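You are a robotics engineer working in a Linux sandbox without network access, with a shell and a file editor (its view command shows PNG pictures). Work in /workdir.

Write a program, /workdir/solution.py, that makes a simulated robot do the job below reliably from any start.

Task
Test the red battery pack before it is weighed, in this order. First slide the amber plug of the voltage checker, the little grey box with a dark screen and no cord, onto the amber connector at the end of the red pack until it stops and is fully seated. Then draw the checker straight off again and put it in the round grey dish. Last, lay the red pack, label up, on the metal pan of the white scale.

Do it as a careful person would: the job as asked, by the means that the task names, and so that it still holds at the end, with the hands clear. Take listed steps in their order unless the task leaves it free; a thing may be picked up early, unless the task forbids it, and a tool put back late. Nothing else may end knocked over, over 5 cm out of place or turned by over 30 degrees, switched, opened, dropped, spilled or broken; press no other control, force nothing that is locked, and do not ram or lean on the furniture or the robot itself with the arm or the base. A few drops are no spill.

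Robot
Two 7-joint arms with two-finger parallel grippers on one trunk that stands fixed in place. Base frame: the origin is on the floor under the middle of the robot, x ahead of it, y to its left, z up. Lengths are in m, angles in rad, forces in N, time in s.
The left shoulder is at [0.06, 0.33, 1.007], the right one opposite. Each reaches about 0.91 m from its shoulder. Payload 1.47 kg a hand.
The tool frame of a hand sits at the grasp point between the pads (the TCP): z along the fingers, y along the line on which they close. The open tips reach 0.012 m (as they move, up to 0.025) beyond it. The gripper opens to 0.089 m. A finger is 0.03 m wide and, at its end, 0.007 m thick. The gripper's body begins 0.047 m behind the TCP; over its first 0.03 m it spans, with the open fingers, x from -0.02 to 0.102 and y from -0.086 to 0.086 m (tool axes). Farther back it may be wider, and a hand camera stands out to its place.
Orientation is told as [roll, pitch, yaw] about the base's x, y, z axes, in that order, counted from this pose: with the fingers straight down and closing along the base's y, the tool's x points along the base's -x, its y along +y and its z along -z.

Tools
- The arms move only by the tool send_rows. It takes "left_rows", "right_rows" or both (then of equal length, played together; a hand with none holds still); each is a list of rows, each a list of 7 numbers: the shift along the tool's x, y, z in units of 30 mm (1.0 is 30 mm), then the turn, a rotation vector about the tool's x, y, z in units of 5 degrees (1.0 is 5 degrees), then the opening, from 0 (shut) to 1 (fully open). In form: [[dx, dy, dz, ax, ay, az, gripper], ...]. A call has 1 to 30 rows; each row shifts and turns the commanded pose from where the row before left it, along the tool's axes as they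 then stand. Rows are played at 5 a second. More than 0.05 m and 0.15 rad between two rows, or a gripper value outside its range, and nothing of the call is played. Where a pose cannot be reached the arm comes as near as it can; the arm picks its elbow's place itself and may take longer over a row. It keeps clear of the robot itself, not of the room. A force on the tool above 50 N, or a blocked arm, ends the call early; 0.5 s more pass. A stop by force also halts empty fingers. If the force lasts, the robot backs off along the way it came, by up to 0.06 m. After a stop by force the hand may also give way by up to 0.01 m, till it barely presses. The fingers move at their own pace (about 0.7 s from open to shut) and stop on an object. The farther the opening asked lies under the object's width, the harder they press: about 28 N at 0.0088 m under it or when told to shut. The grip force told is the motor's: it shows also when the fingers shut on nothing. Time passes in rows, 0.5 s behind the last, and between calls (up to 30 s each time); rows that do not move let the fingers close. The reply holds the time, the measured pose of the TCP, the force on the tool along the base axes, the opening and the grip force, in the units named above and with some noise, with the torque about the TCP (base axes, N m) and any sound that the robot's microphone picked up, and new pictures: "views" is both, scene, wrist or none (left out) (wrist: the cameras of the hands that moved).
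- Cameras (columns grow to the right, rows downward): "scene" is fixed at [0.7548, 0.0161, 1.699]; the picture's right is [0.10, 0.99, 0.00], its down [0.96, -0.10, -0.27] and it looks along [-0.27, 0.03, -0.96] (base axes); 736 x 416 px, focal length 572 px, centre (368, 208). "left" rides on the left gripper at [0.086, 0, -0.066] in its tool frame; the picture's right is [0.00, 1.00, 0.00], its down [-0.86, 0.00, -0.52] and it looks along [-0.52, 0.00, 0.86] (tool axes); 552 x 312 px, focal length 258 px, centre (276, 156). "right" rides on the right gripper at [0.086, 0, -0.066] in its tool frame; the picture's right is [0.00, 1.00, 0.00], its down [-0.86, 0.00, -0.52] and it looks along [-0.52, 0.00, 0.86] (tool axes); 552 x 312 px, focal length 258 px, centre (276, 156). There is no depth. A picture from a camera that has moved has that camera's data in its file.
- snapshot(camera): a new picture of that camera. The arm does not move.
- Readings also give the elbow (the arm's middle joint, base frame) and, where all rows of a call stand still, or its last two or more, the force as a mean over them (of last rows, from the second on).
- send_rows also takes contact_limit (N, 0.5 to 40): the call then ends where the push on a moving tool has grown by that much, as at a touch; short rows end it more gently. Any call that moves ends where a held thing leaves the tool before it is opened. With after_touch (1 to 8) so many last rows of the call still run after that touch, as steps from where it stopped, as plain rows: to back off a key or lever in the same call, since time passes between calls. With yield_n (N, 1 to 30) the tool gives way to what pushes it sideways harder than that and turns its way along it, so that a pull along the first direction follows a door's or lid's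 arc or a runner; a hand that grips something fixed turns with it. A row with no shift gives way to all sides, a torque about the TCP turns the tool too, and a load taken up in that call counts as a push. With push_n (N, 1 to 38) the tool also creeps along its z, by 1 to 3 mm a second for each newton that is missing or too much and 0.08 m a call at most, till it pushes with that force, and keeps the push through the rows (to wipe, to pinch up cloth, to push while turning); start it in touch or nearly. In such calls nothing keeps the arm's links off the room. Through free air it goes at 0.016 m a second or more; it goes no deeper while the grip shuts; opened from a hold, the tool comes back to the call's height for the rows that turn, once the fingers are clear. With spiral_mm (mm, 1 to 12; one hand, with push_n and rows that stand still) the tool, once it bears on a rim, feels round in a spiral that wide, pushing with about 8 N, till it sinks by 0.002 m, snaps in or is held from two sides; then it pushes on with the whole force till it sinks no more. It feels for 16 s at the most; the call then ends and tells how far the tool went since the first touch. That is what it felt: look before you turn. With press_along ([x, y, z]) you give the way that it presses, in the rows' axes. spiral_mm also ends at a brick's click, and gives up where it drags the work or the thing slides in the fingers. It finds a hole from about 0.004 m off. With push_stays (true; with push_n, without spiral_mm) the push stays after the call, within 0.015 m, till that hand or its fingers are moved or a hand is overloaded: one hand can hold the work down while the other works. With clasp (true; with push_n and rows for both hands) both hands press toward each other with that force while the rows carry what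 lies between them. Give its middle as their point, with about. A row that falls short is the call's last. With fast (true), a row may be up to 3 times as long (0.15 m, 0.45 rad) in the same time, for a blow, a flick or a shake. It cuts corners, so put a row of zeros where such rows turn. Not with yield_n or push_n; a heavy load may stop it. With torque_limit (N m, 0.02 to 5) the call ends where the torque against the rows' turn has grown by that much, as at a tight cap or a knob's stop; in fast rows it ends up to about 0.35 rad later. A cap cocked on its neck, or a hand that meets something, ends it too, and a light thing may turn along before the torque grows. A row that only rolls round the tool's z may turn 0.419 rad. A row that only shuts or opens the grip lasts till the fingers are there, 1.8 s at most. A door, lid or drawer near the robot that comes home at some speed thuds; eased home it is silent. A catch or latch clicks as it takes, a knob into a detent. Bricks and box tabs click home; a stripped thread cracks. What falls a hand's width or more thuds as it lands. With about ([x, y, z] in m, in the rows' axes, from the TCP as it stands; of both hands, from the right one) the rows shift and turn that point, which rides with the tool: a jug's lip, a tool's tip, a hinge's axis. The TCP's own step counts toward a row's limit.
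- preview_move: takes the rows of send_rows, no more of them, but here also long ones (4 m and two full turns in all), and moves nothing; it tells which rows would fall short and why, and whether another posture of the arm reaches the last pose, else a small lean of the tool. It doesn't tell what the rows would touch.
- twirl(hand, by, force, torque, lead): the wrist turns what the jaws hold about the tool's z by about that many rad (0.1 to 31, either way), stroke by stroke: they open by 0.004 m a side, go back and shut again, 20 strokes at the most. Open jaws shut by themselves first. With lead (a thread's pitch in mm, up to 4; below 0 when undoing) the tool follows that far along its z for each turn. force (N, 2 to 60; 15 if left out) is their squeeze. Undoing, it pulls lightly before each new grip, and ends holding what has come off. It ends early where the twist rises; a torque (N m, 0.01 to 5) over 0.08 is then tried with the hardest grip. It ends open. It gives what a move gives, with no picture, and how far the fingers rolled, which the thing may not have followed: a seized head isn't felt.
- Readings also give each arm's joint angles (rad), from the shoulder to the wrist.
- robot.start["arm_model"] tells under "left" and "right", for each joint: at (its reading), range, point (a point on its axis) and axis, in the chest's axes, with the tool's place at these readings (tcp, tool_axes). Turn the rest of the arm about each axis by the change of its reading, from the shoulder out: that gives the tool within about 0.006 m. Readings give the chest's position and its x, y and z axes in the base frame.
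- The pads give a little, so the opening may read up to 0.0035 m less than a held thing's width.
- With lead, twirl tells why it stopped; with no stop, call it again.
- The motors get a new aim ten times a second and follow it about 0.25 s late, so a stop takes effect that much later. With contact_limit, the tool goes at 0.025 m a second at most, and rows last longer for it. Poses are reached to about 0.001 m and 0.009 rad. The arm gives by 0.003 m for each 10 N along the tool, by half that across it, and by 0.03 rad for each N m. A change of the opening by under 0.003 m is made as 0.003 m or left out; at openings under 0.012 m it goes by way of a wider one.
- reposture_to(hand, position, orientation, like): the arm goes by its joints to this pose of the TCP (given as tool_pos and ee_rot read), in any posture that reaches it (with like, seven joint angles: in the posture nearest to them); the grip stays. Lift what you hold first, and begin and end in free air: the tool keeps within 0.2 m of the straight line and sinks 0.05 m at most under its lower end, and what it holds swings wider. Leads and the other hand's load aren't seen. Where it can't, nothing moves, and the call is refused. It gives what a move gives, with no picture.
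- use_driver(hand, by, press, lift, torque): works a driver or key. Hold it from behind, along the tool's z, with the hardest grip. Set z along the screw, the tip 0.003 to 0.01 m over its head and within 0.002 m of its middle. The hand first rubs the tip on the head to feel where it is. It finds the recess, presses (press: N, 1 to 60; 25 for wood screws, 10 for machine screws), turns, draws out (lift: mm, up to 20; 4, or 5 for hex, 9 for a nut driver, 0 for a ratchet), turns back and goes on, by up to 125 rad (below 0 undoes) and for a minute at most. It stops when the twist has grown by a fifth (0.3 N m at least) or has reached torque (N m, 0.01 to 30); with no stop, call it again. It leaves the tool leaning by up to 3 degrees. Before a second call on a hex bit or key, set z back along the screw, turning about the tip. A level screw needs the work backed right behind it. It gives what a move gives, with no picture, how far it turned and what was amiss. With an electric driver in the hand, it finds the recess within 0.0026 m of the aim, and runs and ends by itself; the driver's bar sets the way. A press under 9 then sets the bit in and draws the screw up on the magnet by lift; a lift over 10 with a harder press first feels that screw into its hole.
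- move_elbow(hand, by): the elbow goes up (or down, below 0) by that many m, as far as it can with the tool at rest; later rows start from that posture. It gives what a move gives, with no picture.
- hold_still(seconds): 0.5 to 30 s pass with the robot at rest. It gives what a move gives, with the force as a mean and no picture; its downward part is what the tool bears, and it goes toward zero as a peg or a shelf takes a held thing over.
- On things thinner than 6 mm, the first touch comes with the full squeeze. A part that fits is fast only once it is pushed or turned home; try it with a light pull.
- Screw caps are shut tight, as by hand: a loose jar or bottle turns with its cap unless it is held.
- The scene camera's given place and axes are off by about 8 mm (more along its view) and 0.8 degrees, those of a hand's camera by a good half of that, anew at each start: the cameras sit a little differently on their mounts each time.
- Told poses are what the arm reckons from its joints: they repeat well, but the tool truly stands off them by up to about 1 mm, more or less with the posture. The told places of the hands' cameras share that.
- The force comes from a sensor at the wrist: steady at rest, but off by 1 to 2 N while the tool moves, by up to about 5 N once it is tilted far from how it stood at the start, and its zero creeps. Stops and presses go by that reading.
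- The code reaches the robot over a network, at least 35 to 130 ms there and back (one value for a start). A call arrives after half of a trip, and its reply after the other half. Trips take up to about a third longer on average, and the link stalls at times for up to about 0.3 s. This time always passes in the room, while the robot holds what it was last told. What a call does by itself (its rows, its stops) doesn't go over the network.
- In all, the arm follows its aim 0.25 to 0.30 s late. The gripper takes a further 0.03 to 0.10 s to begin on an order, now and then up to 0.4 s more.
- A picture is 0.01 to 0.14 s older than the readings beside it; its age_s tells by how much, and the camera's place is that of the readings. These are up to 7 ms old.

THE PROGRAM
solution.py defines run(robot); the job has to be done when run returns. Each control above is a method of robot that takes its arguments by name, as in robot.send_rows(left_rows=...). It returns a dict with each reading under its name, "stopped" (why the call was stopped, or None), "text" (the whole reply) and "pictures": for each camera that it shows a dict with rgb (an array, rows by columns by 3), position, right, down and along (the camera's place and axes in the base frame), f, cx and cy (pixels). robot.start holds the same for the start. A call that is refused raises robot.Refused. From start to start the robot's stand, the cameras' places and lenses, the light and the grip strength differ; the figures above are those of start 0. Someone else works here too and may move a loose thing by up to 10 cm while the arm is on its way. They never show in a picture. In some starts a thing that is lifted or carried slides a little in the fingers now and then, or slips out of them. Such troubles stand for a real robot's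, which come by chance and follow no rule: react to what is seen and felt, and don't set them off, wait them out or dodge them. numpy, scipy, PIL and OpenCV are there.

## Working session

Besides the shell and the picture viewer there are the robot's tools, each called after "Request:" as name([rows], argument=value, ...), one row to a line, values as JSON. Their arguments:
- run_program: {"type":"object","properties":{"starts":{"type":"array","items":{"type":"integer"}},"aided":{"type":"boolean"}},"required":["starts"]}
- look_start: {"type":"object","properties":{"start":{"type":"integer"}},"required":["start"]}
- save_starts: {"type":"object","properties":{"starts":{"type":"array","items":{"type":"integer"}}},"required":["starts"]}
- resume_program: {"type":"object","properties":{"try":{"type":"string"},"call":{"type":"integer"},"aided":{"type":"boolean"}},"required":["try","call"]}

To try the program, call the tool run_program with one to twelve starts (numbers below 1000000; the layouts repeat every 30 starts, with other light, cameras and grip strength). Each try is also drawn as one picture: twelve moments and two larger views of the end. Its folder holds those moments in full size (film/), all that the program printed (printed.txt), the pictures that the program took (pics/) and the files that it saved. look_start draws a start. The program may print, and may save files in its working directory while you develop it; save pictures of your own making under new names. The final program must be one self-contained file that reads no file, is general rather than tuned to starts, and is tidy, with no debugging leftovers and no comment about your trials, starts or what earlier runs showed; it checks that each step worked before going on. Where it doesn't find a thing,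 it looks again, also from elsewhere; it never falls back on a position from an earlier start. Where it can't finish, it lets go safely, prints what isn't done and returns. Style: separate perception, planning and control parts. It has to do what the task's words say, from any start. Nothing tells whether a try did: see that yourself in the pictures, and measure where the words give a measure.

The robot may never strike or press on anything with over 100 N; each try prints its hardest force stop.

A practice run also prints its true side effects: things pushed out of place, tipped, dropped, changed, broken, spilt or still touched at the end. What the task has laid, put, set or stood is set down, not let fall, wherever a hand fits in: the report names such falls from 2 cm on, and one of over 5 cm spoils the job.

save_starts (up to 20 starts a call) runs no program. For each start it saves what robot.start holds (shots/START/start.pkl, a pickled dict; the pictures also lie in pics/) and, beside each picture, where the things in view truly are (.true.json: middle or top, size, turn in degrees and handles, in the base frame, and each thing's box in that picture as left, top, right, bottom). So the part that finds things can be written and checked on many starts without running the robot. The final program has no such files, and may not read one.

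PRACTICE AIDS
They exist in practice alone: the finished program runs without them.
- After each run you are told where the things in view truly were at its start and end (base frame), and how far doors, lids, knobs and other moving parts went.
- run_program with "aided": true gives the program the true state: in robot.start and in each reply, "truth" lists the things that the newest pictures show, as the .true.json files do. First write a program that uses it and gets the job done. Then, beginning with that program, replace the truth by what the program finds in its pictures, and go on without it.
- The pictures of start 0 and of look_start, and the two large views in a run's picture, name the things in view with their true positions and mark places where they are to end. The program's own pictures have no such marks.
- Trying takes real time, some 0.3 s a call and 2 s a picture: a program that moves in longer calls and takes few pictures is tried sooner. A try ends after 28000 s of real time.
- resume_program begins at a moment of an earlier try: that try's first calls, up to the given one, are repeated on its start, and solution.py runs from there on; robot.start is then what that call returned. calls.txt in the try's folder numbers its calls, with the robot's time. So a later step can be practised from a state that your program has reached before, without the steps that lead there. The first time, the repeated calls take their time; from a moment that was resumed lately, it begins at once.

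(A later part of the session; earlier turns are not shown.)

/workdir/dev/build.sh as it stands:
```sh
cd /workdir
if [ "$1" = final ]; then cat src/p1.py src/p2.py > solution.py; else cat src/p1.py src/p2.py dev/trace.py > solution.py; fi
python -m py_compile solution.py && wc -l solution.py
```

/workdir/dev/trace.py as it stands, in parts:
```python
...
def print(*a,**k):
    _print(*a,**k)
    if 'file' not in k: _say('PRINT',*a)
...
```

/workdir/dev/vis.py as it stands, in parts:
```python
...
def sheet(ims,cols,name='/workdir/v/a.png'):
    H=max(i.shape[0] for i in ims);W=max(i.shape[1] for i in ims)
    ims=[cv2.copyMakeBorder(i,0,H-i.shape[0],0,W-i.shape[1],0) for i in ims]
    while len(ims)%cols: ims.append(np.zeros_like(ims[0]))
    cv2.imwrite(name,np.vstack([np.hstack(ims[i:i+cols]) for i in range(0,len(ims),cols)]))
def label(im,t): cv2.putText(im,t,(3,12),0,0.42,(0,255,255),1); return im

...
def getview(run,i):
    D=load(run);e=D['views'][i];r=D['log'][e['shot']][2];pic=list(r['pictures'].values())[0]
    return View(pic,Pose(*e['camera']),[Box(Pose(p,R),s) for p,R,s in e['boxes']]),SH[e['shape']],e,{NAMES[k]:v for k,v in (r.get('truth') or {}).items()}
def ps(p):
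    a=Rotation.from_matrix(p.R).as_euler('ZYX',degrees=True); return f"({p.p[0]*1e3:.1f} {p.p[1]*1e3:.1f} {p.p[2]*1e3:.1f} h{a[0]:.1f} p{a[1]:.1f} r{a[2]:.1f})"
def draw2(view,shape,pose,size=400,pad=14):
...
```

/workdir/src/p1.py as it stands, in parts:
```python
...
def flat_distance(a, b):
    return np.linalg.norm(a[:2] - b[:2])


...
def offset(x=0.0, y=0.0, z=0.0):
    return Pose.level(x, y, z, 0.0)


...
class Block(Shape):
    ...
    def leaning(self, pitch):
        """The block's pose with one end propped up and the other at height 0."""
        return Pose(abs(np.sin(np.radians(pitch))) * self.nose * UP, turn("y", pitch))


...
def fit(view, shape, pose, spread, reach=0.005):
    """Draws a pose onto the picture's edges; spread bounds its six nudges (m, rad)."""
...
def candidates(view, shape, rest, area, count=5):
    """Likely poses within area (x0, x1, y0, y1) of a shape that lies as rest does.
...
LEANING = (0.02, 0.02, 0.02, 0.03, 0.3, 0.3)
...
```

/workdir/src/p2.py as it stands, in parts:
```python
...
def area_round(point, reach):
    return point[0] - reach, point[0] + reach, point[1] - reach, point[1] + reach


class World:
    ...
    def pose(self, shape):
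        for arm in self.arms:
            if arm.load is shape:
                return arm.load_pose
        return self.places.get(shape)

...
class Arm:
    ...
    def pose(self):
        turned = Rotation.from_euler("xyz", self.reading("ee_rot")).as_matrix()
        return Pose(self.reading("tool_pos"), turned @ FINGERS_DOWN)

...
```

```bash
cd /workdir && ls dev/inject.py 2>/dev/null; sh dev/build.sh; cat dev/trace.py; cat dev/t14.py; cat dev/digest.py; cat dev/mover.py
```

```text
1311 solution.py


# ---- development tracing (not part of the final program) ----
import pickle as _pk, time as _tm
np.set_printoptions(precision=4, suppress=True, linewidth=200)
_LOG=[]; _VIEWS=[]; _T=open('trace.txt','w'); _S={'t':0,'truth':{}}
def _say(*a): print(f"{_S['t']:6.1f}",*a,file=_T,flush=True)
def _ps(p):
    if p is None: return 'None'
    a=Rotation.from_matrix(p.R).as_euler('ZYX',degrees=True); return f"({p.p[0]*1e3:.1f} {p.p[1]*1e3:.1f} {p.p[2]*1e3:.1f} h{a[0]:.1f} p{a[1]:.1f} r{a[2]:.1f})"
_N={'red battery pack':(PACK,.0055),'voltage checker':(CHECKER,.005),'grey parts dish':(DISH,0),'bench scale':(SCALE,-.024)}
def _err(shape,p):
    for n,(sh,o) in _N.items():
        if sh is shape and n in _S['truth'] and p is not None:
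            t=_S['truth'][n]; d=p.place((o,0,0))-(*t['centre'][:2],t['foot_top_z'][0]); return f"err {np.round(d*1e3,1)} tilt{t['tilt']} yaw{t['yaw']}"
    return ''
class _Proxy:
    def __init__(s,r): s._r=r; s.start=r.start; s.Refused=r.Refused
    def __getattr__(s,n):
        def f(**k):
            try: r=getattr(s._r,n)(**k)
            except s._r.Refused as e: _say('REFUSED',n,e); raise
            _LOG.append((n,k,{a:b for a,b in r.items() if a not in('text','truth')} if n!='preview_move' else {'text':r['text']}))
            if 't' in r: _S['t']=r['t']
            if n=='snapshot':
                _S['truth']={e['name']:e for e in r.get('truth') or [] if e['name'] in _N}; _LOG[-1][2]['truth']=_S['truth']
            if n=='preview_move' and 'fall short' in r['text']: _say('  preview',r['text'][:170])
            if r.get('stopped') or r.get('heard'): _say('  #',len(_LOG),n,'stopped:',(r.get('stopped') or '')[:150],'heard:',r.get('heard'))
            return r
        return f
def _wrap(cls,name,after=None):
    f=getattr(cls,name)
    def g(self,*a,**k):
        if not after: _say('#',len(_LOG),name,*[getattr(x,'name',None) or getattr(x,'side',None) or (_ps(x) if isinstance(x,Pose) else '' if callable(x) else x) for x in a])
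        r=f(self,*a,**k)
        if after: after(self,r,*a)
        return r
    setattr(cls,name,g)
_fit=fit; _last=[]
def fit(view,shape,pose,spread,reach=0.005):
    r=_fit(view,shape,pose,spread,reach); _last.append((view,shape,pose,r)); return r
def _report(tag,best=False):
    if not _last: _say('   ',tag,'no fits'); return
    v,sh,p0,r=max(_last,key=lambda x:x[3].merit) if best else _last[-1]
    n=len(_last); _last.clear(); shot=max(i for i,e in enumerate(_LOG) if e[0]=='snapshot')
    d=p0.inverse()@r.pose
    _VIEWS.append(dict(tag=tag,shape=sh.name,shot=shot,camera=(v.camera.p,v.camera.R),boxes=[(b.pose.p,b.pose.R,b.size) for b in v.obstacles],start=(p0.p,p0.R),pose=(r.pose.p,r.pose.R),score=r.score,shown=r.shown))
    _say(f'    v{len(_VIEWS)-1}',tag,sh.name,f'n{n} s{r.score:.2f} sh{r.shown:.2f}',_ps(r.pose),'d',_ps(d),_err(sh,r.pose))
for _n in('survey','locate','try_pick','carry','set_down','shift','hold_for_test','put_back','last_look','deliver','plug_in','line_up','draw_off','clear_hands','give_up'): _wrap(Job,_n)
_run=run
exec(open("/workdir/dev/hooks.py").read())
_print=print
def print(*a,**k):
    _print(*a,**k)
    if 'file' not in k: _say('PRINT',*a)
def run(robot):
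    try: _run(_Proxy(robot))
    finally:
        _say('END'); _pk.dump(dict(start=dict(robot.start),log=_LOG,views=_VIEWS),open('log.pkl','wb'))
exec(open('/workdir/dev/vis.py').read()); exec(open('/workdir/src/p2.py').read())
for run in sorted(glob.glob('/workdir/runs/017*')):
    run=run.split('/')[-1]; D=load(run)
    for i,e in enumerate(D['views']):
        if i<6 or e['shape'] not in('checker','red pack') or not e['tag'].startswith(('spot','confirm')) or D['log'][e['shot']+1][0]=='preview_move': continue
        v,sh,e,T=getview(run,i)
        if abs(v.camera.R[2,2])<0.99: continue
        w=World.__new__(World); w.arms=(); w.bench=0.7495
        w.places={SH[x['shape']]:Pose(*x['pose']) for x in D['views'][:6] if x['shape'] in('dish','scale')}
        t0=time.time(); r=w.spot(v,sh,v.camera.p); dt=time.time()-t0
        if r:
            p=w.places[sh]; print(run,i,sh.name,round(rate(v,sh,p).merit,2),ps(p),np.round((p.place(sh.bounds.pose.p)-T[sh]['centre'])*1e3,1),T[sh]['tilt']-90,T[sh]['yaw'],f'{dt:.1f}s',w.rests_on(sh,DISH))
        else: print(run,i,sh.name,'not found')
import sys,re,os
for run in sys.argv[1:]:
    L=open(os.path.join(run,'trace.txt')).read().splitlines()
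    sc={}
    for l in L:
        m=re.search(r'v\d+ (confirm True|calib True|grasp|follow|lineup)\S* ?\S* ?(red pack|checker|dish|scale|fingers) n\d+ s([\d.]+) sh([\d.]+)',l)
        if m: sc.setdefault(m[1][:4]+':'+m[2][:4],[]).append(float(m[3])*min(1,.5+float(m[4])))
    sq=[(float(m[1]),float(m[2]),i) for i,l in enumerate(L) if (m:=re.search(r'sq \S+ F(\S+) span (\S+)',l))]
    snap=[i for i,l in enumerate(L) if 'heard: snap' in l or "snap" in l and 'heard' in l]
    sags=sorted({m[1] for l in L if (m:=re.search(r'sag(\S+)',l))}-{'0.0'})
    at=[next((f for f,s,i in sq if i>k),None) for k in snap]
    print(os.path.basename(run.rstrip('/')),' '.join(f'{k}{min(v):.2f}' for k,v in sorted(sc.items())),'| snapF',at,'Fmax',max((f for f,_,_ in sq),default=0),'Fmin',min((f for f,_,_ in sq),default=0),'span',min((s for _,s,_ in sq),default=0),[l.split()[-1] for l in L if ' glow ' in l],'sags',sags,'false',sum('False' in l for l in L))
exec(open('/workdir/dev/vis.py').read())
import os
for run in sys.argv[1:]:
    run=os.path.basename(run.rstrip('/'))
    if not os.path.exists(f'/workdir/runs/{run}/log.pkl'): continue
    D=load(run); st=D['start']; last={}; held=set()
    for i,(n,k,r) in enumerate(D['log']):
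        if 'left_tool_pos' in r:
            st=r
            for h,name in(('left','voltage checker'),('right','red battery pack')):
                if 0.027<st[h+'_gripper_width']<0.0365: last.pop(name,None); held.add(name)
                else: held.discard(name)
        if n=='snapshot' and r.get('truth'):
            for name,t in r['truth'].items():
                if name in held: continue
                c=np.array(t['centre'])
                if name in last and np.linalg.norm(c-last[name][0])>0.0025: print(run,f"#{last[name][2]}-{i} t{st['t']:.0f}",name,last[name][0],np.round((c-last[name][0])*1e3),last[name][1],t['yaw'],t['tilt'])
                last[name]=(c,t['yaw'],i)
```

Request:
run_program(starts=[21,22,23,24,25,26], aided=true)

```text
start 21: the program ran to its end; ended at 179 s after 158 calls; force stops 0; side effects: none; picture: runs/018_start21/film.png
truly, at the start (base frame, m): red battery pack middle [0.711, -0.05, 0.76], turned -90.0 degrees; voltage checker middle [0.621, 0.12, 0.756], turned -90.0 degrees; grey parts dish middle [0.59, 0.22, 0.76], turned -90.0 degrees; scale pan top [0.664, -0.26, 0.78], turned -90.0 degrees; scale power button middle [0.572, -0.215, 0.772], slid to -0.0 (shut 0.0, open 0.002); tare button middle [0.572, -0.305, 0.772], slid to -0.0 (shut 0.0, open 0.002); bench scale middle [0.64, -0.26, 0.761], turned -90.0 degrees; scale pan middle [0.664, -0.26, 0.778], slid to 0.0001 (shut -0.001, open 0.004)
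truly, at the end (base frame, m): red battery pack middle [0.665, -0.26, 0.791], turned -179.0 degrees; voltage checker middle [0.59, 0.219, 0.758], turned -180.0 degrees; grey parts dish middle [0.59, 0.22, 0.76], turned -90.0 degrees; scale pan top [0.664, -0.26, 0.78], turned -90.0 degrees; tare button middle [0.572, -0.305, 0.772], slid to -0.0 (shut 0.0, open 0.002); scale power button middle [0.572, -0.215, 0.772], slid to -0.0 (shut 0.0, open 0.002); bench scale middle [0.64, -0.26, 0.761], turned -90.0 degrees; scale pan middle [0.664, -0.26, 0.778], slid to 0.0003 (shut -0.001, open 0.004)
truly, parts that move: scale power button slides from 0 (shut) to 2 (open) mm: -0 at the start, -0 to -0 on the way, -0 at the end; tare button slides from 0 (shut) to 2 (open) mm: -0 at the start, -0 to -0 on the way, -0 at the end; scale pan slides from -1 (shut) to 4 (open) mm: 0.1 at the start, 0.1 to 0.4 on the way, 0.3 at the end; motor bell turns from 0 (shut) to 360 (open) degrees: 0 at the start, 0 to 0 on the way, 0 at the end; motor bell turns from 0 (shut) to 360 (open) degrees: 0 at the start, 0 to 0 on the way, 0 at the end; motor bell turns from 0 (shut) to 360 (open) degrees: 0 at the start, 0 to 0 on the way, 0 at the end; pliers handle turns from 0 (shut) to 35 (open) degrees: -0 at the start, -0 to -0 on the way, -0 at the end
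Done: the pack is tested and on the pan, and the checker is in the dish.

start 22: the program ran to its end; ended at 173 s after 157 calls; force stops 0; side effects: none; picture: runs/018_start22/film.png
truly, at the start (base frame, m): red battery pack middle [0.711, -0.05, 0.76], turned -90.0 degrees; voltage checker middle [0.621, 0.12, 0.756], turned -90.0 degrees; grey parts dish middle [0.59, 0.22, 0.76], turned -90.0 degrees; scale pan top [0.664, -0.26, 0.78], turned -90.0 degrees; scale power button middle [0.572, -0.215, 0.772], slid to -0.0 (shut 0.0, open 0.002); tare button middle [0.572, -0.305, 0.772], slid to -0.0 (shut 0.0, open 0.002); bench scale middle [0.64, -0.26, 0.761], turned -90.0 degrees; scale pan middle [0.664, -0.26, 0.778], slid to 0.0001 (shut -0.001, open 0.004)
truly, at the end (base frame, m): red battery pack middle [0.664, -0.261, 0.791], turned 180.0 degrees; voltage checker middle [0.59, 0.217, 0.758], turned 180.0 degrees; grey parts dish middle [0.59, 0.22, 0.76], turned -90.0 degrees; scale pan top [0.664, -0.26, 0.78], turned -90.0 degrees; tare button middle [0.572, -0.305, 0.772], slid to -0.0 (shut 0.0, open 0.002); scale power button middle [0.572, -0.215, 0.772], slid to -0.0 (shut 0.0, open 0.002); bench scale middle [0.64, -0.26, 0.761], turned -90.0 degrees; scale pan middle [0.664, -0.26, 0.778], slid to 0.0003 (shut -0.001, open 0.004)
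truly, parts that move: scale power button slides from 0 (shut) to 2 (open) mm: -0 at the start, -0 to -0 on the way, -0 at the end; tare button slides from 0 (shut) to 2 (open) mm: -0 at the start, -0 to -0 on the way, -0 at the end; scale pan slides from -1 (shut) to 4 (open) mm: 0.1 at the start, 0.1 to 0.4 on the way, 0.3 at the end; motor bell turns from 0 (shut) to 360 (open) degrees: 0 at the start, 0 to 0 on the way, 0 at the end; pliers handle turns from 0 (shut) to 35 (open) degrees: -0 at the start, -0 to -0 on the way, -0 at the end
Done: the pack is tested and on the pan, and the checker is in the dish.

start 23: the program ran to its end; ended at 172 s after 156 calls; force stops 0; side effects: none; picture: runs/018_start23/film.png
truly, at the start (base frame, m): red battery pack middle [0.711, -0.05, 0.76], turned -90.0 degrees; voltage checker middle [0.621, 0.12, 0.756], turned -90.0 degrees; grey parts dish middle [0.59, 0.22, 0.76], turned -90.0 degrees; scale pan top [0.664, -0.26, 0.78], turned -90.0 degrees; scale power button middle [0.572, -0.215, 0.772], slid to -0.0 (shut 0.0, open 0.002); tare button middle [0.572, -0.305, 0.772], slid to -0.0 (shut 0.0, open 0.002); bench scale middle [0.64, -0.26, 0.761], turned -90.0 degrees; scale pan middle [0.664, -0.26, 0.778], slid to 0.0001 (shut -0.001, open 0.004)
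truly, at the end (base frame, m): red battery pack middle [0.663, -0.261, 0.791], turned 179.0 degrees; voltage checker middle [0.59, 0.22, 0.758], turned 180.0 degrees; grey parts dish middle [0.591, 0.22, 0.76], turned -90.0 degrees; scale pan top [0.664, -0.26, 0.78], turned -90.0 degrees; tare button middle [0.572, -0.305, 0.772], slid to -0.0 (shut 0.0, open 0.002); scale power button middle [0.572, -0.215, 0.772], slid to -0.0 (shut 0.0, open 0.002); bench scale middle [0.64, -0.26, 0.761], turned -90.0 degrees; scale pan middle [0.664, -0.26, 0.778], slid to 0.0003 (shut -0.001, open 0.004); roll stick middle [0.645, 0.752, 0.816], turned to -0.0 degrees (shut -25.0, open 25.0)
truly, parts that move: scale power button slides from 0 (shut) to 2 (open) mm: -0 at the start, -0 to -0 on the way, -0 at the end; tare button slides from 0 (shut) to 2 (open) mm: -0 at the start, -0 to -0 on the way, -0 at the end; scale pan slides from -1 (shut) to 4 (open) mm: 0.1 at the start, 0.1 to 0.4 on the way, 0.3 at the end; roll stick turns from -25 (shut) to 25 (open) degrees: -0 at the start, -0 to -0 on the way, -0 at the end; motor bell turns from 0 (shut) to 360 (open) degrees: 0 at the start, 0 to 0 on the way, 0 at the end; pliers handle turns from 0 (shut) to 35 (open) degrees: -0 at the start, -0 to -0 on the way, -0 at the end
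Done: the pack is tested and on the pan, and the checker is in the dish.

start 24: the program ran to its end; ended at 174 s after 158 calls; force stops 0; side effects: none; picture: runs/018_start24/film.png
truly, at the start (base frame, m): red battery pack middle [0.711, -0.05, 0.76], turned -90.0 degrees; voltage checker middle [0.621, 0.12, 0.756], turned -90.0 degrees; grey parts dish middle [0.59, 0.22, 0.76], turned -90.0 degrees; scale pan top [0.664, -0.26, 0.78], turned -90.0 degrees; scale power button middle [0.572, -0.215, 0.772], slid to -0.0 (shut 0.0, open 0.002); tare button middle [0.572, -0.305, 0.772], slid to -0.0 (shut 0.0, open 0.002); bench scale middle [0.64, -0.26, 0.761], turned -90.0 degrees; scale pan middle [0.664, -0.26, 0.778], slid to 0.0001 (shut -0.001, open 0.004)
truly, at the end (base frame, m): red battery pack middle [0.663, -0.26, 0.791], turned 180.0 degrees; voltage checker middle [0.592, 0.219, 0.758], turned 179.0 degrees; grey parts dish middle [0.591, 0.22, 0.76], turned -90.0 degrees; scale pan top [0.664, -0.26, 0.78], turned -90.0 degrees; tare button middle [0.572, -0.305, 0.772], slid to -0.0 (shut 0.0, open 0.002); scale power button middle [0.572, -0.215, 0.772], slid to -0.0 (shut 0.0, open 0.002); bench scale middle [0.64, -0.26, 0.761], turned -90.0 degrees; scale pan middle [0.664, -0.26, 0.778], slid to 0.0003 (shut -0.001, open 0.004)
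truly, parts that move: scale power button slides from 0 (shut) to 2 (open) mm: -0 at the start, -0 to -0 on the way, -0 at the end; tare button slides from 0 (shut) to 2 (open) mm: -0 at the start, -0 to -0 on the way, -0 at the end; scale pan slides from -1 (shut) to 4 (open) mm: 0.1 at the start, 0.1 to 0.4 on the way, 0.3 at the end; pliers handle turns from 0 (shut) to 35 (open) degrees: -0 at the start, -0 to -0 on the way, -0 at the end
Done: the pack is tested and on the pan, and the checker is in the dish.

start 25: the program ran to its end; ended at 182 s after 155 calls; force stops 0; side effects: none; picture: runs/018_start25/film.png
truly, at the start (base frame, m): red battery pack middle [0.711, -0.05, 0.76], turned -90.0 degrees; voltage checker middle [0.621, 0.12, 0.756], turned -90.0 degrees; grey parts dish middle [0.59, 0.22, 0.76], turned -90.0 degrees; scale pan top [0.664, -0.26, 0.78], turned -90.0 degrees; scale power button middle [0.572, -0.215, 0.772], slid to -0.0 (shut 0.0, open 0.002); tare button middle [0.572, -0.305, 0.772], slid to -0.0 (shut 0.0, open 0.002); bench scale middle [0.64, -0.26, 0.761], turned -90.0 degrees; scale pan middle [0.664, -0.26, 0.778], slid to 0.0001 (shut -0.001, open 0.004)
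truly, at the end (base frame, m): red battery pack middle [0.664, -0.261, 0.791], turned -180.0 degrees; voltage checker middle [0.591, 0.219, 0.758], turned 180.0 degrees; grey parts dish middle [0.591, 0.22, 0.76], turned -90.0 degrees; scale pan top [0.664, -0.26, 0.78], turned -90.0 degrees; tare button middle [0.572, -0.305, 0.772], slid to -0.0 (shut 0.0, open 0.002); scale power button middle [0.572, -0.215, 0.772], slid to -0.0 (shut 0.0, open 0.002); bench scale middle [0.64, -0.26, 0.761], turned -90.0 degrees; scale pan middle [0.664, -0.26, 0.778], slid to 0.0003 (shut -0.001, open 0.004)
truly, parts that move: scale power button slides from 0 (shut) to 2 (open) mm: -0 at the start, -0 to -0 on the way, -0 at the end; tare button slides from 0 (shut) to 2 (open) mm: -0 at the start, -0 to -0 on the way, -0 at the end; scale pan slides from -1 (shut) to 4 (open) mm: 0.1 at the start, 0.1 to 0.4 on the way, 0.3 at the end; motor bell turns from 0 (shut) to 360 (open) degrees: 0 at the start, 0 to 0 on the way, 0 at the end; motor bell turns from 0 (shut) to 360 (open) degrees: 0 at the start, 0 to 0 on the way, 0 at the end; motor bell turns from 0 (shut) to 360 (open) degrees: 0 at the start, 0 to 0 on the way, 0 at the end; pliers handle turns from 0 (shut) to 35 (open) degrees: -0 at the start, -0 to -0 on the way, -0 at the end
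Done: the pack is tested and on the pan, and the checker is in the dish.

start 26: the program ran to its end; ended at 211 s after 190 calls; force stops 0; side effects: none; picture: runs/018_start26/film.png
truly, at the start (base frame, m): red battery pack middle [0.711, -0.05, 0.76], turned -90.0 degrees; voltage checker middle [0.621, 0.12, 0.756], turned -90.0 degrees; grey parts dish middle [0.59, 0.22, 0.76], turned -90.0 degrees; scale pan top [0.664, -0.26, 0.78], turned -90.0 degrees; scale power button middle [0.572, -0.215, 0.772], slid to -0.0 (shut 0.0, open 0.002); tare button middle [0.572, -0.305, 0.772], slid to -0.0 (shut 0.0, open 0.002); bench scale middle [0.64, -0.26, 0.761], turned -90.0 degrees; scale pan middle [0.664, -0.26, 0.778], slid to 0.0001 (shut -0.001, open 0.004)
truly, at the end (base frame, m): red battery pack middle [0.663, -0.262, 0.791], turned -173.0 degrees; voltage checker middle [0.59, 0.217, 0.758], turned -180.0 degrees; grey parts dish middle [0.59, 0.22, 0.76], turned -90.0 degrees; scale pan top [0.664, -0.26, 0.78], turned -90.0 degrees; tare button middle [0.572, -0.305, 0.772], slid to -0.0 (shut 0.0, open 0.002); scale power button middle [0.572, -0.215, 0.772], slid to -0.0 (shut 0.0, open 0.002); bench scale middle [0.64, -0.26, 0.761], turned -90.0 degrees; scale pan middle [0.664, -0.26, 0.778], slid to 0.0003 (shut -0.001, open 0.004)
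truly, parts that move: scale power button slides from 0 (shut) to 2 (open) mm: -0 at the start, -0 to -0 on the way, -0 at the end; tare button slides from 0 (shut) to 2 (open) mm: -0 at the start, -0 to -0 on the way, -0 at the end; scale pan slides from -1 (shut) to 4 (open) mm: 0.1 at the start, 0.1 to 0.4 on the way, 0.3 at the end; motor bell turns from 0 (shut) to 360 (open) degrees: 0 at the start, 0 to 0 on the way, 0 at the end; motor bell turns from 0 (shut) to 360 (open) degrees: 0 at the start, 0 to 0 on the way, 0 at the end; motor bell turns from 0 (shut) to 360 (open) degrees: 0 at the start, 0 to 0 on the way, 0 at the end; pliers handle turns from 0 (shut) to 35 (open) degrees: -0 at the start, -0 to -0 on the way, -0 at the end
Setback: the red pack slipped out of the fingers
Done: the pack is tested and on the pan, and the checker is in the dish.
```

```bash
cd /workdir && python dev/digest.py runs/018*; python dev/mover.py runs/018*; grep -n -B12 -A40 "PRINT Setback" runs/018_start26/trace.txt | cut -c1-220 | head -90; python dev/t14.py
```

```text
018_start21 cali:fing0.92 conf:chec0.67 conf:dish0.56 conf:red 0.78 conf:scal0.86 foll:chec0.56 foll:red 0.65 gras:chec0.65 gras:red 0.60 line:red 0.64 | snapF [17.7] Fmax 22.3 Fmin -10.5 span 87.3 ['0.281'] sags [] false 0
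018_start22 cali:fing0.96 conf:chec0.68 conf:dish0.60 conf:red 0.75 conf:scal0.76 foll:chec0.58 foll:red 0.69 gras:chec0.69 gras:red 0.60 line:red 0.69 | snapF [16.3] Fmax 21.7 Fmin -8.9 span 87.0 ['0.289'] sags [] false 0
018_start23 cali:fing0.95 conf:chec0.71 conf:dish0.57 conf:red 0.73 conf:scal0.69 foll:chec0.58 foll:red 0.63 gras:chec0.71 gras:red 0.57 line:red 0.66 | snapF [17.4] Fmax 22.5 Fmin -8.4 span 86.8 ['0.219'] sags [] false 0
018_start24 cali:fing0.93 conf:chec0.67 conf:dish0.55 conf:red 0.74 conf:scal0.74 foll:chec0.64 foll:red 0.71 gras:chec0.72 gras:red 0.73 line:red 0.62 | snapF [17.8] Fmax 22.5 Fmin -6.4 span 84.7 ['0.295'] sags [] false 1
018_start25 cali:fing0.90 conf:chec0.68 conf:dish0.61 conf:red 0.72 conf:scal0.78 foll:chec0.58 foll:red 0.71 gras:chec0.72 gras:red 0.76 line:red 0.62 | snapF [16.7] Fmax 21.5 Fmin -6.1 span 88.5 ['0.259'] sags [] false 0
018_start26 cali:fing0.89 conf:chec0.68 conf:dish0.62 conf:red 0.63 conf:scal0.63 foll:chec0.52 foll:red 0.63 gras:chec0.67 gras:red 0.64 line:red 0.69 | snapF [17.1] Fmax 22.1 Fmin -8.2 span 86.4 ['0.283'] sags ['4.1'] false 1
018_start24 #30-40 t56 red battery pack [ 0.711 -0.05   0.76 ] [-39. -58.   0.] -90.0 -90.0 90
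018_start26 #154-158 t179 red battery pack [ 0.618 -0.05   0.76 ] [84.  2.  0.] -174.0 -173.0 90
92- 130.3     v33 follow sag0.0 checker n30 s0.67 sh0.73 (596.2 167.3 779.9 h-89.5 p1.1 r0.0) d (0.1 0.0 -0.0 h0.1 p0.1 r0.0) err [-0.7 -0.7 -0.2] tilt90 yaw-180.0
93- 131.9     v34 follow sag4.1 checker n30 s0.73 sh0.73 (589.5 221.8 775.4 h-89.7 p-0.2 r-0.1) d (-0.0 0.2 0.2 h-0.1 p-0.7 r0.0) err [-0.5 -0.2 -0.6] tilt91 yaw-180.0
94- 131.9     v35 confirm True dish n1 s0.62 sh0.65 (589.2 219.7 748.9 h-0.0 p-0.0 r0.0) d (-0.5 1.1 -0.0 h-0.0 p-0.0 r0.0) err [-0.8 -0.3 -1.1] tilt0 yaw-90.0
95- 131.9 # 124 set_down checker 0.7509256863405456
96- 135.7   # 125 send_rows stopped: stopped in row 15 (left hand): the force on the tool changed by as much as was asked; the commanded pose now lies on the row's line, as far along as t heard: None
97- 139.2 # 128 locate dish [0.5892 0.2197 0.7489]
98- 144.1     v36 confirm True dish n6 s0.67 sh1.00 (590.3 218.6 748.9 h-0.0 p-0.0 r0.0) d (0.0 0.0 0.0 h-0.0 p-0.0 r0.0) err [ 0.3 -1.4 -1.1] tilt0 yaw-90.0
99- 144.1 # 131 locate checker [0.5903 0.2186 0.7489]
100- 145.3     v37 confirm True checker n42 s0.73 sh1.00 (590.1 220.7 754.3 h-89.6 p-3.0 r-0.4) d (0.1 -0.0 0.0 h-0.0 p-0.5 r-0.2) err [ 0.2 -1.3  2.5] tilt90 yaw-180.0
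101- 148.0 # 135 deliver red pack scale
102- 148.0 # 135 carry red pack (662.7 -265.4 778.9 h90.3 p0.0 r0.0)
103- 149.3   # 136 send_rows stopped: stopped in row 4 (right hand): the held thing left the tool; the commanded pose is now the measured one heard: None
104: 149.3 PRINT Setback: the red pack slipped out of the fingers
105- 149.3 # 136 clear_hands
106- 152.5 # 138 survey
107- 156.8     glimpse {'red pack': array([ 0.6251, -0.0641]), 'checker': array([0.598 , 0.2094]), 'dish': array([0.5983, 0.2057]), 'scale': array([ 0.6674, -0.2655])}
108- 156.8 # 142 locate scale [ 0.6674 -0.2655  0.7489]
109- 163.0     v38 confirm True scale n11 s0.63 sh1.00 (662.8 -260.3 748.9 h-0.1 p-0.0 r-0.0) d (0.1 -0.7 -0.0 h-0.4 p-0.0 r-0.0) err [-1.2 -0.2 -1.1] tilt0 yaw-90.0
110- 163.0 # 145 locate red pack [ 0.6251 -0.0641  0.7489]
111- 165.5     v39 confirm True red pack n21 s0.79 sh1.00 (617.9 -55.3 748.9 h96.2 p-0.0 r0.0) d (0.1 0.0 0.0 h0.0 p-0.0 r0.0) err [-0.7  0.1 -1.1] tilt90 yaw-174.0
112- 168.5 # 149 locate dish [0.5983 0.2057 0.7489]
113- 170.7     v40 confirm True dish n6 s0.65 sh1.00 (590.5 218.9 748.9 h-0.0 p-0.0 r-0.0) d (-0.0 -0.0 -0.0 h-0.0 p-0.0 r-0.0) err [ 0.5 -1.1 -1.1] tilt0 yaw-90.0
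114- 170.7 # 152 locate checker [0.598  0.2094 0.7489]
115- 172.0     v41 confirm True checker n42 s0.72 sh1.00 (590.7 220.2 751.6 h-90.1 p-3.3 r2.1) d (-0.1 0.3 -0.1 h-0.1 p0.3 r1.9) err [ 0.7 -1.8 -0.1] tilt90 yaw-180.0
116- 174.6 # 156 deliver red pack scale
117- 174.6 # 157 try_pick red pack (0, 0)
118- 179.0     v42 confirm False red pack n1 s0.01 sh1.00 (618.2 -58.0 748.9 h93.9 p-0.0 r0.0) d (-2.7 -0.0 0.0 h-2.2 p-0.0 r0.0) err [-84.1  -4.5  -1.1] tilt90 yaw-173.0
119- 179.0     v43 confirm True red pack n21 s0.85 sh0.81 (703.2 -52.9 748.9 h96.4 p-0.0 r0.0) d (0.0 -0.1 0.0 h0.0 p-0.0 r0.0) err [ 0.5  0.6 -1.1] tilt90 yaw-173.0
120- 179.0 # 160 try_pick red pack (0, 0)
121- 180.9     v44 confirm True red pack n1 s0.92 sh1.00 (702.6 -52.3 748.9 h96.7 p-0.0 r-0.0) d (0.7 0.5 0.0 h0.3 p-0.0 r-0.0) err [-0.   1.2 -1.1] tilt90 yaw-173.0
122- 186.1     v45 confirm True red pack n1 s0.63 sh1.00 (702.7 -52.6 748.9 h97.3 p-0.0 r-0.0) d (-0.4 -0.1 0.0 h0.5 p-0.0 r-0.0) err [ 0.   0.9 -1.1] tilt90 yaw-173.0
123- 187.7     v46 grasp red pack n1 s0.74 sh0.75 (702.9 -52.7 749.1 h96.9 p-0.5 r0.1) d (-0.1 -0.1 0.1 h0.1 p-0.5 r0.0) err [ 0.2  0.8 -0.9] tilt90 yaw-173.0
124- 187.7 # 168 carry red pack (663.5 -265.7 778.9 h96.8 p0.0 r0.0)
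125- 190.1     v47 follow sag0.0 red pack n30 s0.78 sh0.75 (702.9 -53.3 790.9 h97.0 p-0.4 r0.1) d (-0.4 0.4 0.3 h0.1 p0.1 r0.0) err [-0.7  1.2 -0.1] tilt90 yaw-173.0
126- 191.8     v48 follow sag0.0 red pack n30 s0.77 sh0.75 (689.5 -123.8 790.3 h97.0 p-0.5 r0.1) d (-0.3 0.2 0.2 h0.1 p-0.0 r-0.0) err [-0.2  0.7 -0.6] tilt90 yaw-173.0
127- 193.7     v49 follow sag0.0 red pack n30 s0.69 sh0.75 (675.9 -195.1 791.0 h97.2 p0.1 r-0.4) d (-0.0 0.3 4.1 h0.3 p0.1 r0.0) err [-0.8  1.4 -0.1] tilt91 yaw-173.0
128- 195.4     v50 follow sag0.0 red pack n30 s0.71 sh0.74 (663.5 -265.7 789.4 h97.3 p-0.5 r0.1) d (-0.1 -0.1 0.1 h0.3 p0.1 r0.0) err [-0.2  0.8 -0.5] tilt90 yaw-173.0
129- 195.4     v51 confirm True scale n1 s0.86 sh0.74 (663.2 -259.4 748.9 h0.1 p0.0 r0.0) d (0.4 0.8 0.0 h0.2 p0.0 r0.0) err [-0.8  0.5 -1.1] tilt0 yaw-90.0
130- 195.4 # 178 set_down red pack 0.7789256863405456
131- 198.1   # 179 send_rows stopped: stopped in row 9 (right hand): the force on the tool changed by as much as was asked; the commanded pose now lies on the row's line, as far along as t heard: None
132- 201.6 # 182 locate scale [ 0.6632 -0.2594  0.7489]
133- 205.8     v52 confirm True scale n11 s0.69 sh1.00 (662.5 -260.5 748.9 h-0.2 p-0.0 r-0.0) d (-0.0 0.1 0.0 h0.0 p-0.0 r-0.0) err [-1.5 -0.4 -1.1] tilt0 yaw-90.0
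134- 205.8 # 185 locate red pack [ 0.6625 -0.2605  0.7489]
135- 207.1     v53 confirm True red pack n42 s0.90 sh1.00 (664.1 -267.0 778.7 h97.1 p0.0 r-2.4) d (-0.0 -0.2 0.0 h0.1 p0.1 r-0.8) err [ 0.4  0.5 -1.4] tilt90 yaw-173.0
136- 210.6 # 189 last_look
137- 210.6     glimpse {'checker': array([0.5981, 0.2094]), 'red pack': array([ 0.6747, -0.2758])}
138- 210.6 PRINT Done: the pack is tested and on the pan, and the checker is in the dish.
139- 210.6 END
017_start0 15 checker not found
017_start0 21 red pack 0.94 (645.6 -126.0 767.3 h89.7 p30.1 r-1.1) [ 0.4  1.1 -1.4] 31 180.0 1.1s False
017_start1 10 checker 0.86 (600.9 110.2 763.3 h-76.8 p25.7 r-0.3) [0.6 1.1 1. ] -25 -166.0 1.0s False
017_start1 16 red pack 0.97 (647.7 -216.9 762.4 h90.6 p26.0 r-2.3) [-0.8  0.6 -3.6] 26 -180.0 1.1s False
017_start2 10 checker 0.88 (600.9 157.9 763.8 h-77.0 p24.9 r-2.0) [-0.3 -2.1  1.6] -25 -166.0 1.0s False
017_start3 11 checker 0.79 (598.5 207.3 760.6 h-101.6 p22.6 r-10.6) [ 0.3 -0.8 -1.4] -22 172.0 0.9s False
017_start3 17 red pack 0.8 (643.6 -95.7 749.5 h98.5 p-0.0 r0.0) [-0.2  0.7 -0. ] 0 -171.0 0.5s False
017_start4 10 checker 0.76 (593.5 143.4 762.9 h-83.7 p-26.8 r-1.1) [-0.2 -0.1 -0. ] 28 -174.0 1.0s True
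017_start4 16 red pack 0.69 (648.2 -202.2 749.5 h90.4 p0.0 r-0.0) [-0.8 -0.7 -0. ] 0 -179.0 0.5s False
017_start5 10 checker 0.84 (595.9 178.6 770.1 h-90.1 p-2.4 r-2.6) [-0.8 -0.1  0.8] 0 180.0 1.0s False
```

View /workdir/runs/018_start26/film.png

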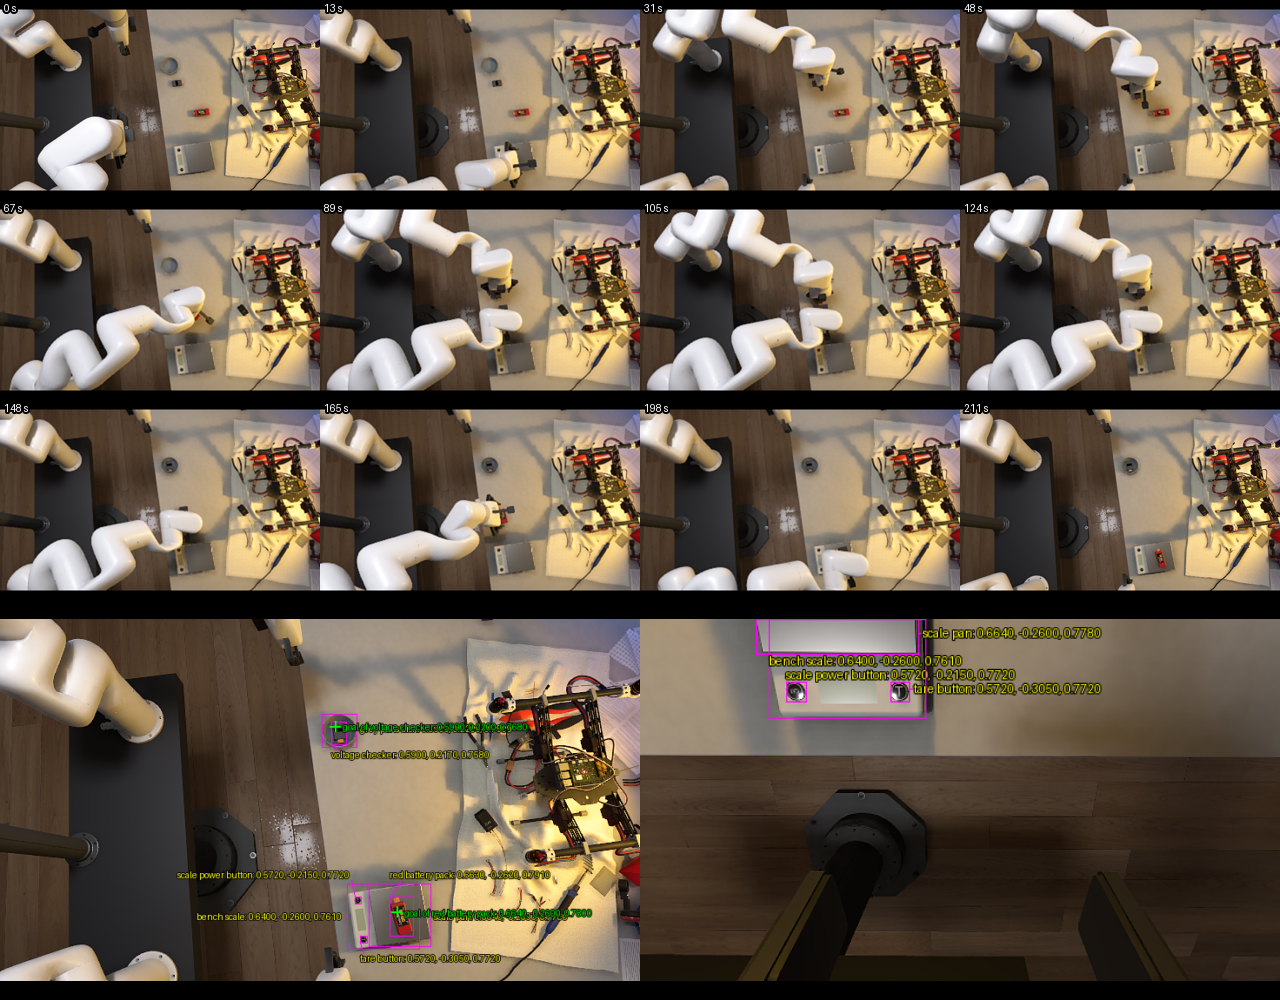

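```bash
cd /workdir && cat dev/vis.py dev/show.py dev/raw.py; grep -n "v15 \|v14 \|v16 \|PRINT" runs/017_start0/trace.txt | cut -c1-260; python dev/show.py 017_start0 15
```

```text
import pickle,json,time,sys,glob
exec(open('/workdir/src/p1.py').read())
np.set_printoptions(precision=4,suppress=True,linewidth=170)
NAMES={'red battery pack':PACK,'voltage checker':CHECKER,'grey parts dish':DISH,'bench scale':SCALE}
def true_xy(t,shape,pose):
    off={PACK:0.0055,CHECKER:0.005,DISH:0,SCALE:-0.024}[shape]
    return pose.place([off,0,0])[:2]-np.array(t['centre'][:2])
def draw(view,shape,pose,sc=3,pad=12,im=None,size=None):
    i,p,a=shape.outline(pose.inverse().place(view.camera.p)); px=view.project(pose.place(p)); ok=view.sees(pose.place(p))
    lo=np.clip(px.min(0)-pad,0,np.array(view.rgb.shape[1::-1])-20).astype(int);hi=np.maximum(np.minimum(px.max(0)+pad,view.rgb.shape[1::-1]).astype(int),lo+20)
    if size: sc=min(size/(hi-lo))
    im=cv2.resize((255*(view.rgb[lo[1]:hi[1],lo[0]:hi[0],::-1]/255)**0.7).astype(np.uint8),None,fx=sc,fy=sc,interpolation=cv2.INTER_CUBIC)
    for q,o in zip(px,ok): cv2.circle(im,tuple(np.round(((q-lo+.5)*sc-.5)*8).astype(int).tolist()),9,(0,255,0) if o else(255,0,255),-1,cv2.LINE_AA,3)
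    return im
def sheet(ims,cols,name='/workdir/v/a.png'):
    H=max(i.shape[0] for i in ims);W=max(i.shape[1] for i in ims)
    ims=[cv2.copyMakeBorder(i,0,H-i.shape[0],0,W-i.shape[1],0) for i in ims]
    while len(ims)%cols: ims.append(np.zeros_like(ims[0]))
    cv2.imwrite(name,np.vstack([np.hstack(ims[i:i+cols]) for i in range(0,len(ims),cols)]))
def label(im,t): cv2.putText(im,t,(3,12),0,0.42,(0,255,255),1); return im

def tool(st,h): return Pose(np.array(st[h+'_tool_pos']),Rotation.from_euler('xyz',st[h+'_ee_rot']).as_matrix()@FINGERS_DOWN)
MOUNT=Pose(np.array([0.086,0,-0.066]),Rotation.from_matrix(np.array([[0,1,0],[-0.856,0,-0.517],[-0.517,0,0.856]]).T).as_matrix())
SH={s.name:s for s in(PACK,CHECKER,DISH,SCALE,OPEN_FINGERS)}
_cache={}
def load(run):
    if run not in _cache:
        if len(_cache)>2:_cache.clear()
        _cache[run]=pickle.load(open(f'/workdir/runs/{run}/log.pkl','rb'))
    return _cache[run]
def getview(run,i):
    D=load(run);e=D['views'][i];r=D['log'][e['shot']][2];pic=list(r['pictures'].values())[0]
    return View(pic,Pose(*e['camera']),[Box(Pose(p,R),s) for p,R,s in e['boxes']]),SH[e['shape']],e,{NAMES[k]:v for k,v in (r.get('truth') or {}).items()}
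def ps(p):
    a=Rotation.from_matrix(p.R).as_euler('ZYX',degrees=True); return f"({p.p[0]*1e3:.1f} {p.p[1]*1e3:.1f} {p.p[2]*1e3:.1f} h{a[0]:.1f} p{a[1]:.1f} r{a[2]:.1f})"
def draw2(view,shape,pose,size=400,pad=14):
    i,p,a=shape.outline(pose.inverse().place(view.camera.p)); px=view.project(pose.place(p)); ok=view.sees(pose.place(p))
    wh=np.array(view.rgb.shape[1::-1]);lo=np.clip(px.min(0)-pad,0,wh-40).astype(int);hi=np.maximum(np.minimum(px.max(0)+pad,wh).astype(int),lo+40)
    sc=min(size/(hi-lo))
    im=cv2.resize((255*(view.rgb[lo[1]:hi[1],lo[0]:hi[0],::-1]/255)**0.65).astype(np.uint8),None,fx=sc,fy=sc,interpolation=cv2.INTER_CUBIC)
    m=match_edges(view,shape,pose,.0008);sup={}
    if m is not None:
        sl=np.maximum(1,.0007*np.linalg.norm(m[3][:,:3],axis=1));sup=dict(zip(m[0],m[2]*np.exp(-.5*(m[1]/sl)**4)))
    for k,q,o in zip(i,px,ok):
        s=sup.get(k,0);cv2.circle(im,tuple(np.round(((q-lo+.5)*sc-.5)*8).astype(int).tolist()),12,((0,255,0) if s>.6 else (0,255,255) if s>.25 else (255,120,0)) if o else(255,0,255),-1,cv2.LINE_AA,3)
    return im
exec(open('/workdir/dev/vis.py').read())
ims=[];run=None
for a in sys.argv[1:]:
    if '_' in a: run=a;continue
    full=a.endswith('f');st=a.endswith('s');i=int(a.rstrip('fs'));v,sh,e,T=getview(run,i);p=Pose(*e['start' if st else 'pose'])
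    ims.append(label(draw2(v,sh,p,pad=400 if full else 14),f"{run[4:]} v{a} {e['tag']} {rate(v,sh,p).score:.2f}"))
sheet(ims,min(4,len(ims)))
exec(open('/workdir/dev/vis.py').read())
ims=[];run=None
for a in sys.argv[1:]:
    if '_' in a: run=a;continue
    r=load(run)['log'][int(a)][2]; im=list(r['pictures'].values())[0]['rgb']
    im=(255*(np.asarray(im)[...,::-1]/255)**0.65).astype(np.uint8)
    ims.append(label(np.ascontiguousarray(im),f'{run} #{a}'))
sheet(ims,min(3,len(ims)))
25:  46.7     v14 follow sag4.8 checker n30 s0.77 sh0.70 (608.3 62.2 756.0 h-90.3 p-0.7 r-0.1) d (-0.2 -0.1 1.6 h-0.1 p-0.9 r0.0) err [-0.8  0.2 -0.9] tilt91 yaw-180.0
26:  59.7     v15 spot False checker n20 s0.49 sh1.00 (597.2 201.2 750.6 h94.6 p-0.0 r-0.0) d (-5.0 -0.7 -28.9 h-7.4 p-0.0 r-0.0) err [-1.2  9.2  2.6] tilt67 yaw-174.0
27:  59.7 PRINT checker 46 False [('volta', [0.009, -0.073, 0.016], 67, -174.0), ('grey ', [0.001, 0.0, 0.011], 0, -90.0)] 43
30:  66.8     v16 confirm True red pack n1 s0.93 sh1.00 (716.8 0.3 749.4 h179.7 p-0.0 r-0.0) d (0.6 0.6 0.0 h-0.3 p-0.0 r-0.0) err [ 0.3  0.4 -0.6] tilt90 yaw-90.0
37:  94.4 PRINT red pack 78 False [('red b', [-0.019, 0.093, 0.025], 121, 180.0), ('bench', [-0.024, -0.0, 0.011], 0, -90.0)] 66
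```

View /workdir/v/a.png

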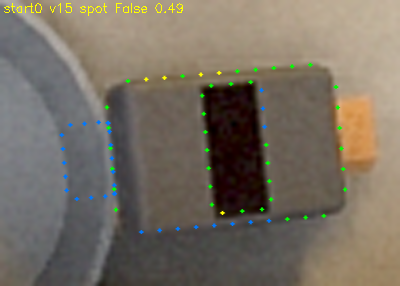

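```bash
cd /workdir && cat > dev/t15.py <<'E'
exec(open('/workdir/dev/vis.py').read()); exec(open('/workdir/src/p2.py').read())
v,sh,e,T=getview('017_start0',15)
print(T[sh], v.camera.p)
area=area_round(v.camera.p,0.15); bench=offset(z=0.7495); ims=[]
for pitch in(-25,25):
    for c in candidates(v,sh,bench@sh.leaning(pitch),area):
        s=fit(v,sh,c,LEANING); print(pitch,ps(c),ps(s.pose),round(s.merit,2))
        if flat_distance(s.pose.p,np.array(T[sh]['centre']))<0.02: ims.append(label(draw2(v,sh,s.pose),f'{pitch} {s.merit:.2f}'))
sheet(ims[:8],4)
E
python dev/t15.py
```

```text
{'name': 'voltage checker', 'centre': [0.598, 0.197, 0.765], 'size': [0.032, 0.013, 0.058], 'yaw': -174.0, 'tilt': 67, 'foot_top_z': [0.748, 0.783]} [0.5964 0.2216 0.9897]
-25 (598.4 197.6 764.0 h-90.0 p-25.0 r0.0) (596.6 203.8 760.3 h-84.0 p24.0 r0.2) 0.85
-25 (598.4 197.6 764.0 h90.0 p-25.0 r0.0) (598.4 193.4 744.3 h91.2 p-0.7 r-0.8) 0.22
-25 (596.4 207.6 764.0 h102.0 p-25.0 r0.0) (597.1 201.4 749.7 h94.7 p-1.4 r1.2) 0.5
-25 (596.4 207.6 764.0 h-78.0 p-25.0 r0.0) (595.4 208.7 775.1 h-84.1 p-7.4 r1.2) 0.23
-25 (570.4 211.6 764.0 h-24.0 p-25.0 r0.0) (572.4 210.8 780.9 h-23.1 p-32.4 r-0.6) 0.2
-25 (570.4 211.6 764.0 h156.0 p-25.0 r0.0) (571.6 211.1 754.9 h162.1 p-27.7 r-2.5) 0.12
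-25 (584.4 209.6 764.0 h180.0 p-25.0 r0.0) (583.7 209.7 760.4 h-177.6 p-17.3 r-0.2) 0.21
-25 (584.4 209.6 764.0 h-0.0 p-25.0 r-0.0) (581.1 210.1 744.0 h-4.0 p-25.7 r1.5) 0.17
-25 (584.4 199.6 764.0 h138.0 p-25.0 r0.0) (583.1 205.6 790.6 h146.3 p-41.9 r-4.3) 0.16
-25 (584.4 199.6 764.0 h-42.0 p-25.0 r0.0) (584.5 201.3 768.5 h-33.0 p-14.3 r-1.8) 0.11
25 (596.4 205.6 764.0 h-78.0 p25.0 r-0.0) (596.4 203.8 760.4 h-84.0 p24.1 r-1.0) 0.85
25 (596.4 205.6 764.0 h102.0 p25.0 r0.0) (595.9 211.3 761.6 h95.6 p-3.8 r-0.9) 0.18
25 (596.4 195.6 764.0 h102.0 p25.0 r0.0) (598.1 199.8 748.1 h94.3 p7.5 r-3.7) 0.54
25 (596.4 195.6 764.0 h-78.0 p25.0 r-0.0) (596.9 197.0 758.3 h-85.1 p22.4 r-2.2) 0.25
25 (584.4 209.6 764.0 h0.0 p25.0 r0.0) (584.3 208.5 752.4 h3.8 p26.9 r1.3) 0.27
25 (584.4 209.6 764.0 h180.0 p25.0 r0.0) (586.2 209.7 760.0 h-175.0 p12.4 r1.2) 0.2
25 (582.4 199.6 764.0 h-48.0 p25.0 r0.0) (583.6 204.7 798.9 h-43.4 p31.9 r1.9) 0.21
25 (582.4 199.6 764.0 h132.0 p25.0 r-0.0) (580.9 201.5 758.4 h130.0 p10.8 r-0.5) 0.09
25 (606.4 205.6 764.0 h-108.0 p25.0 r0.0) (597.2 203.9 760.6 h-83.9 p24.4 r4.3) 0.85
25 (606.4 205.6 764.0 h72.0 p25.0 r0.0) (606.0 206.7 765.8 h60.4 p32.9 r-5.1) 0.11
```

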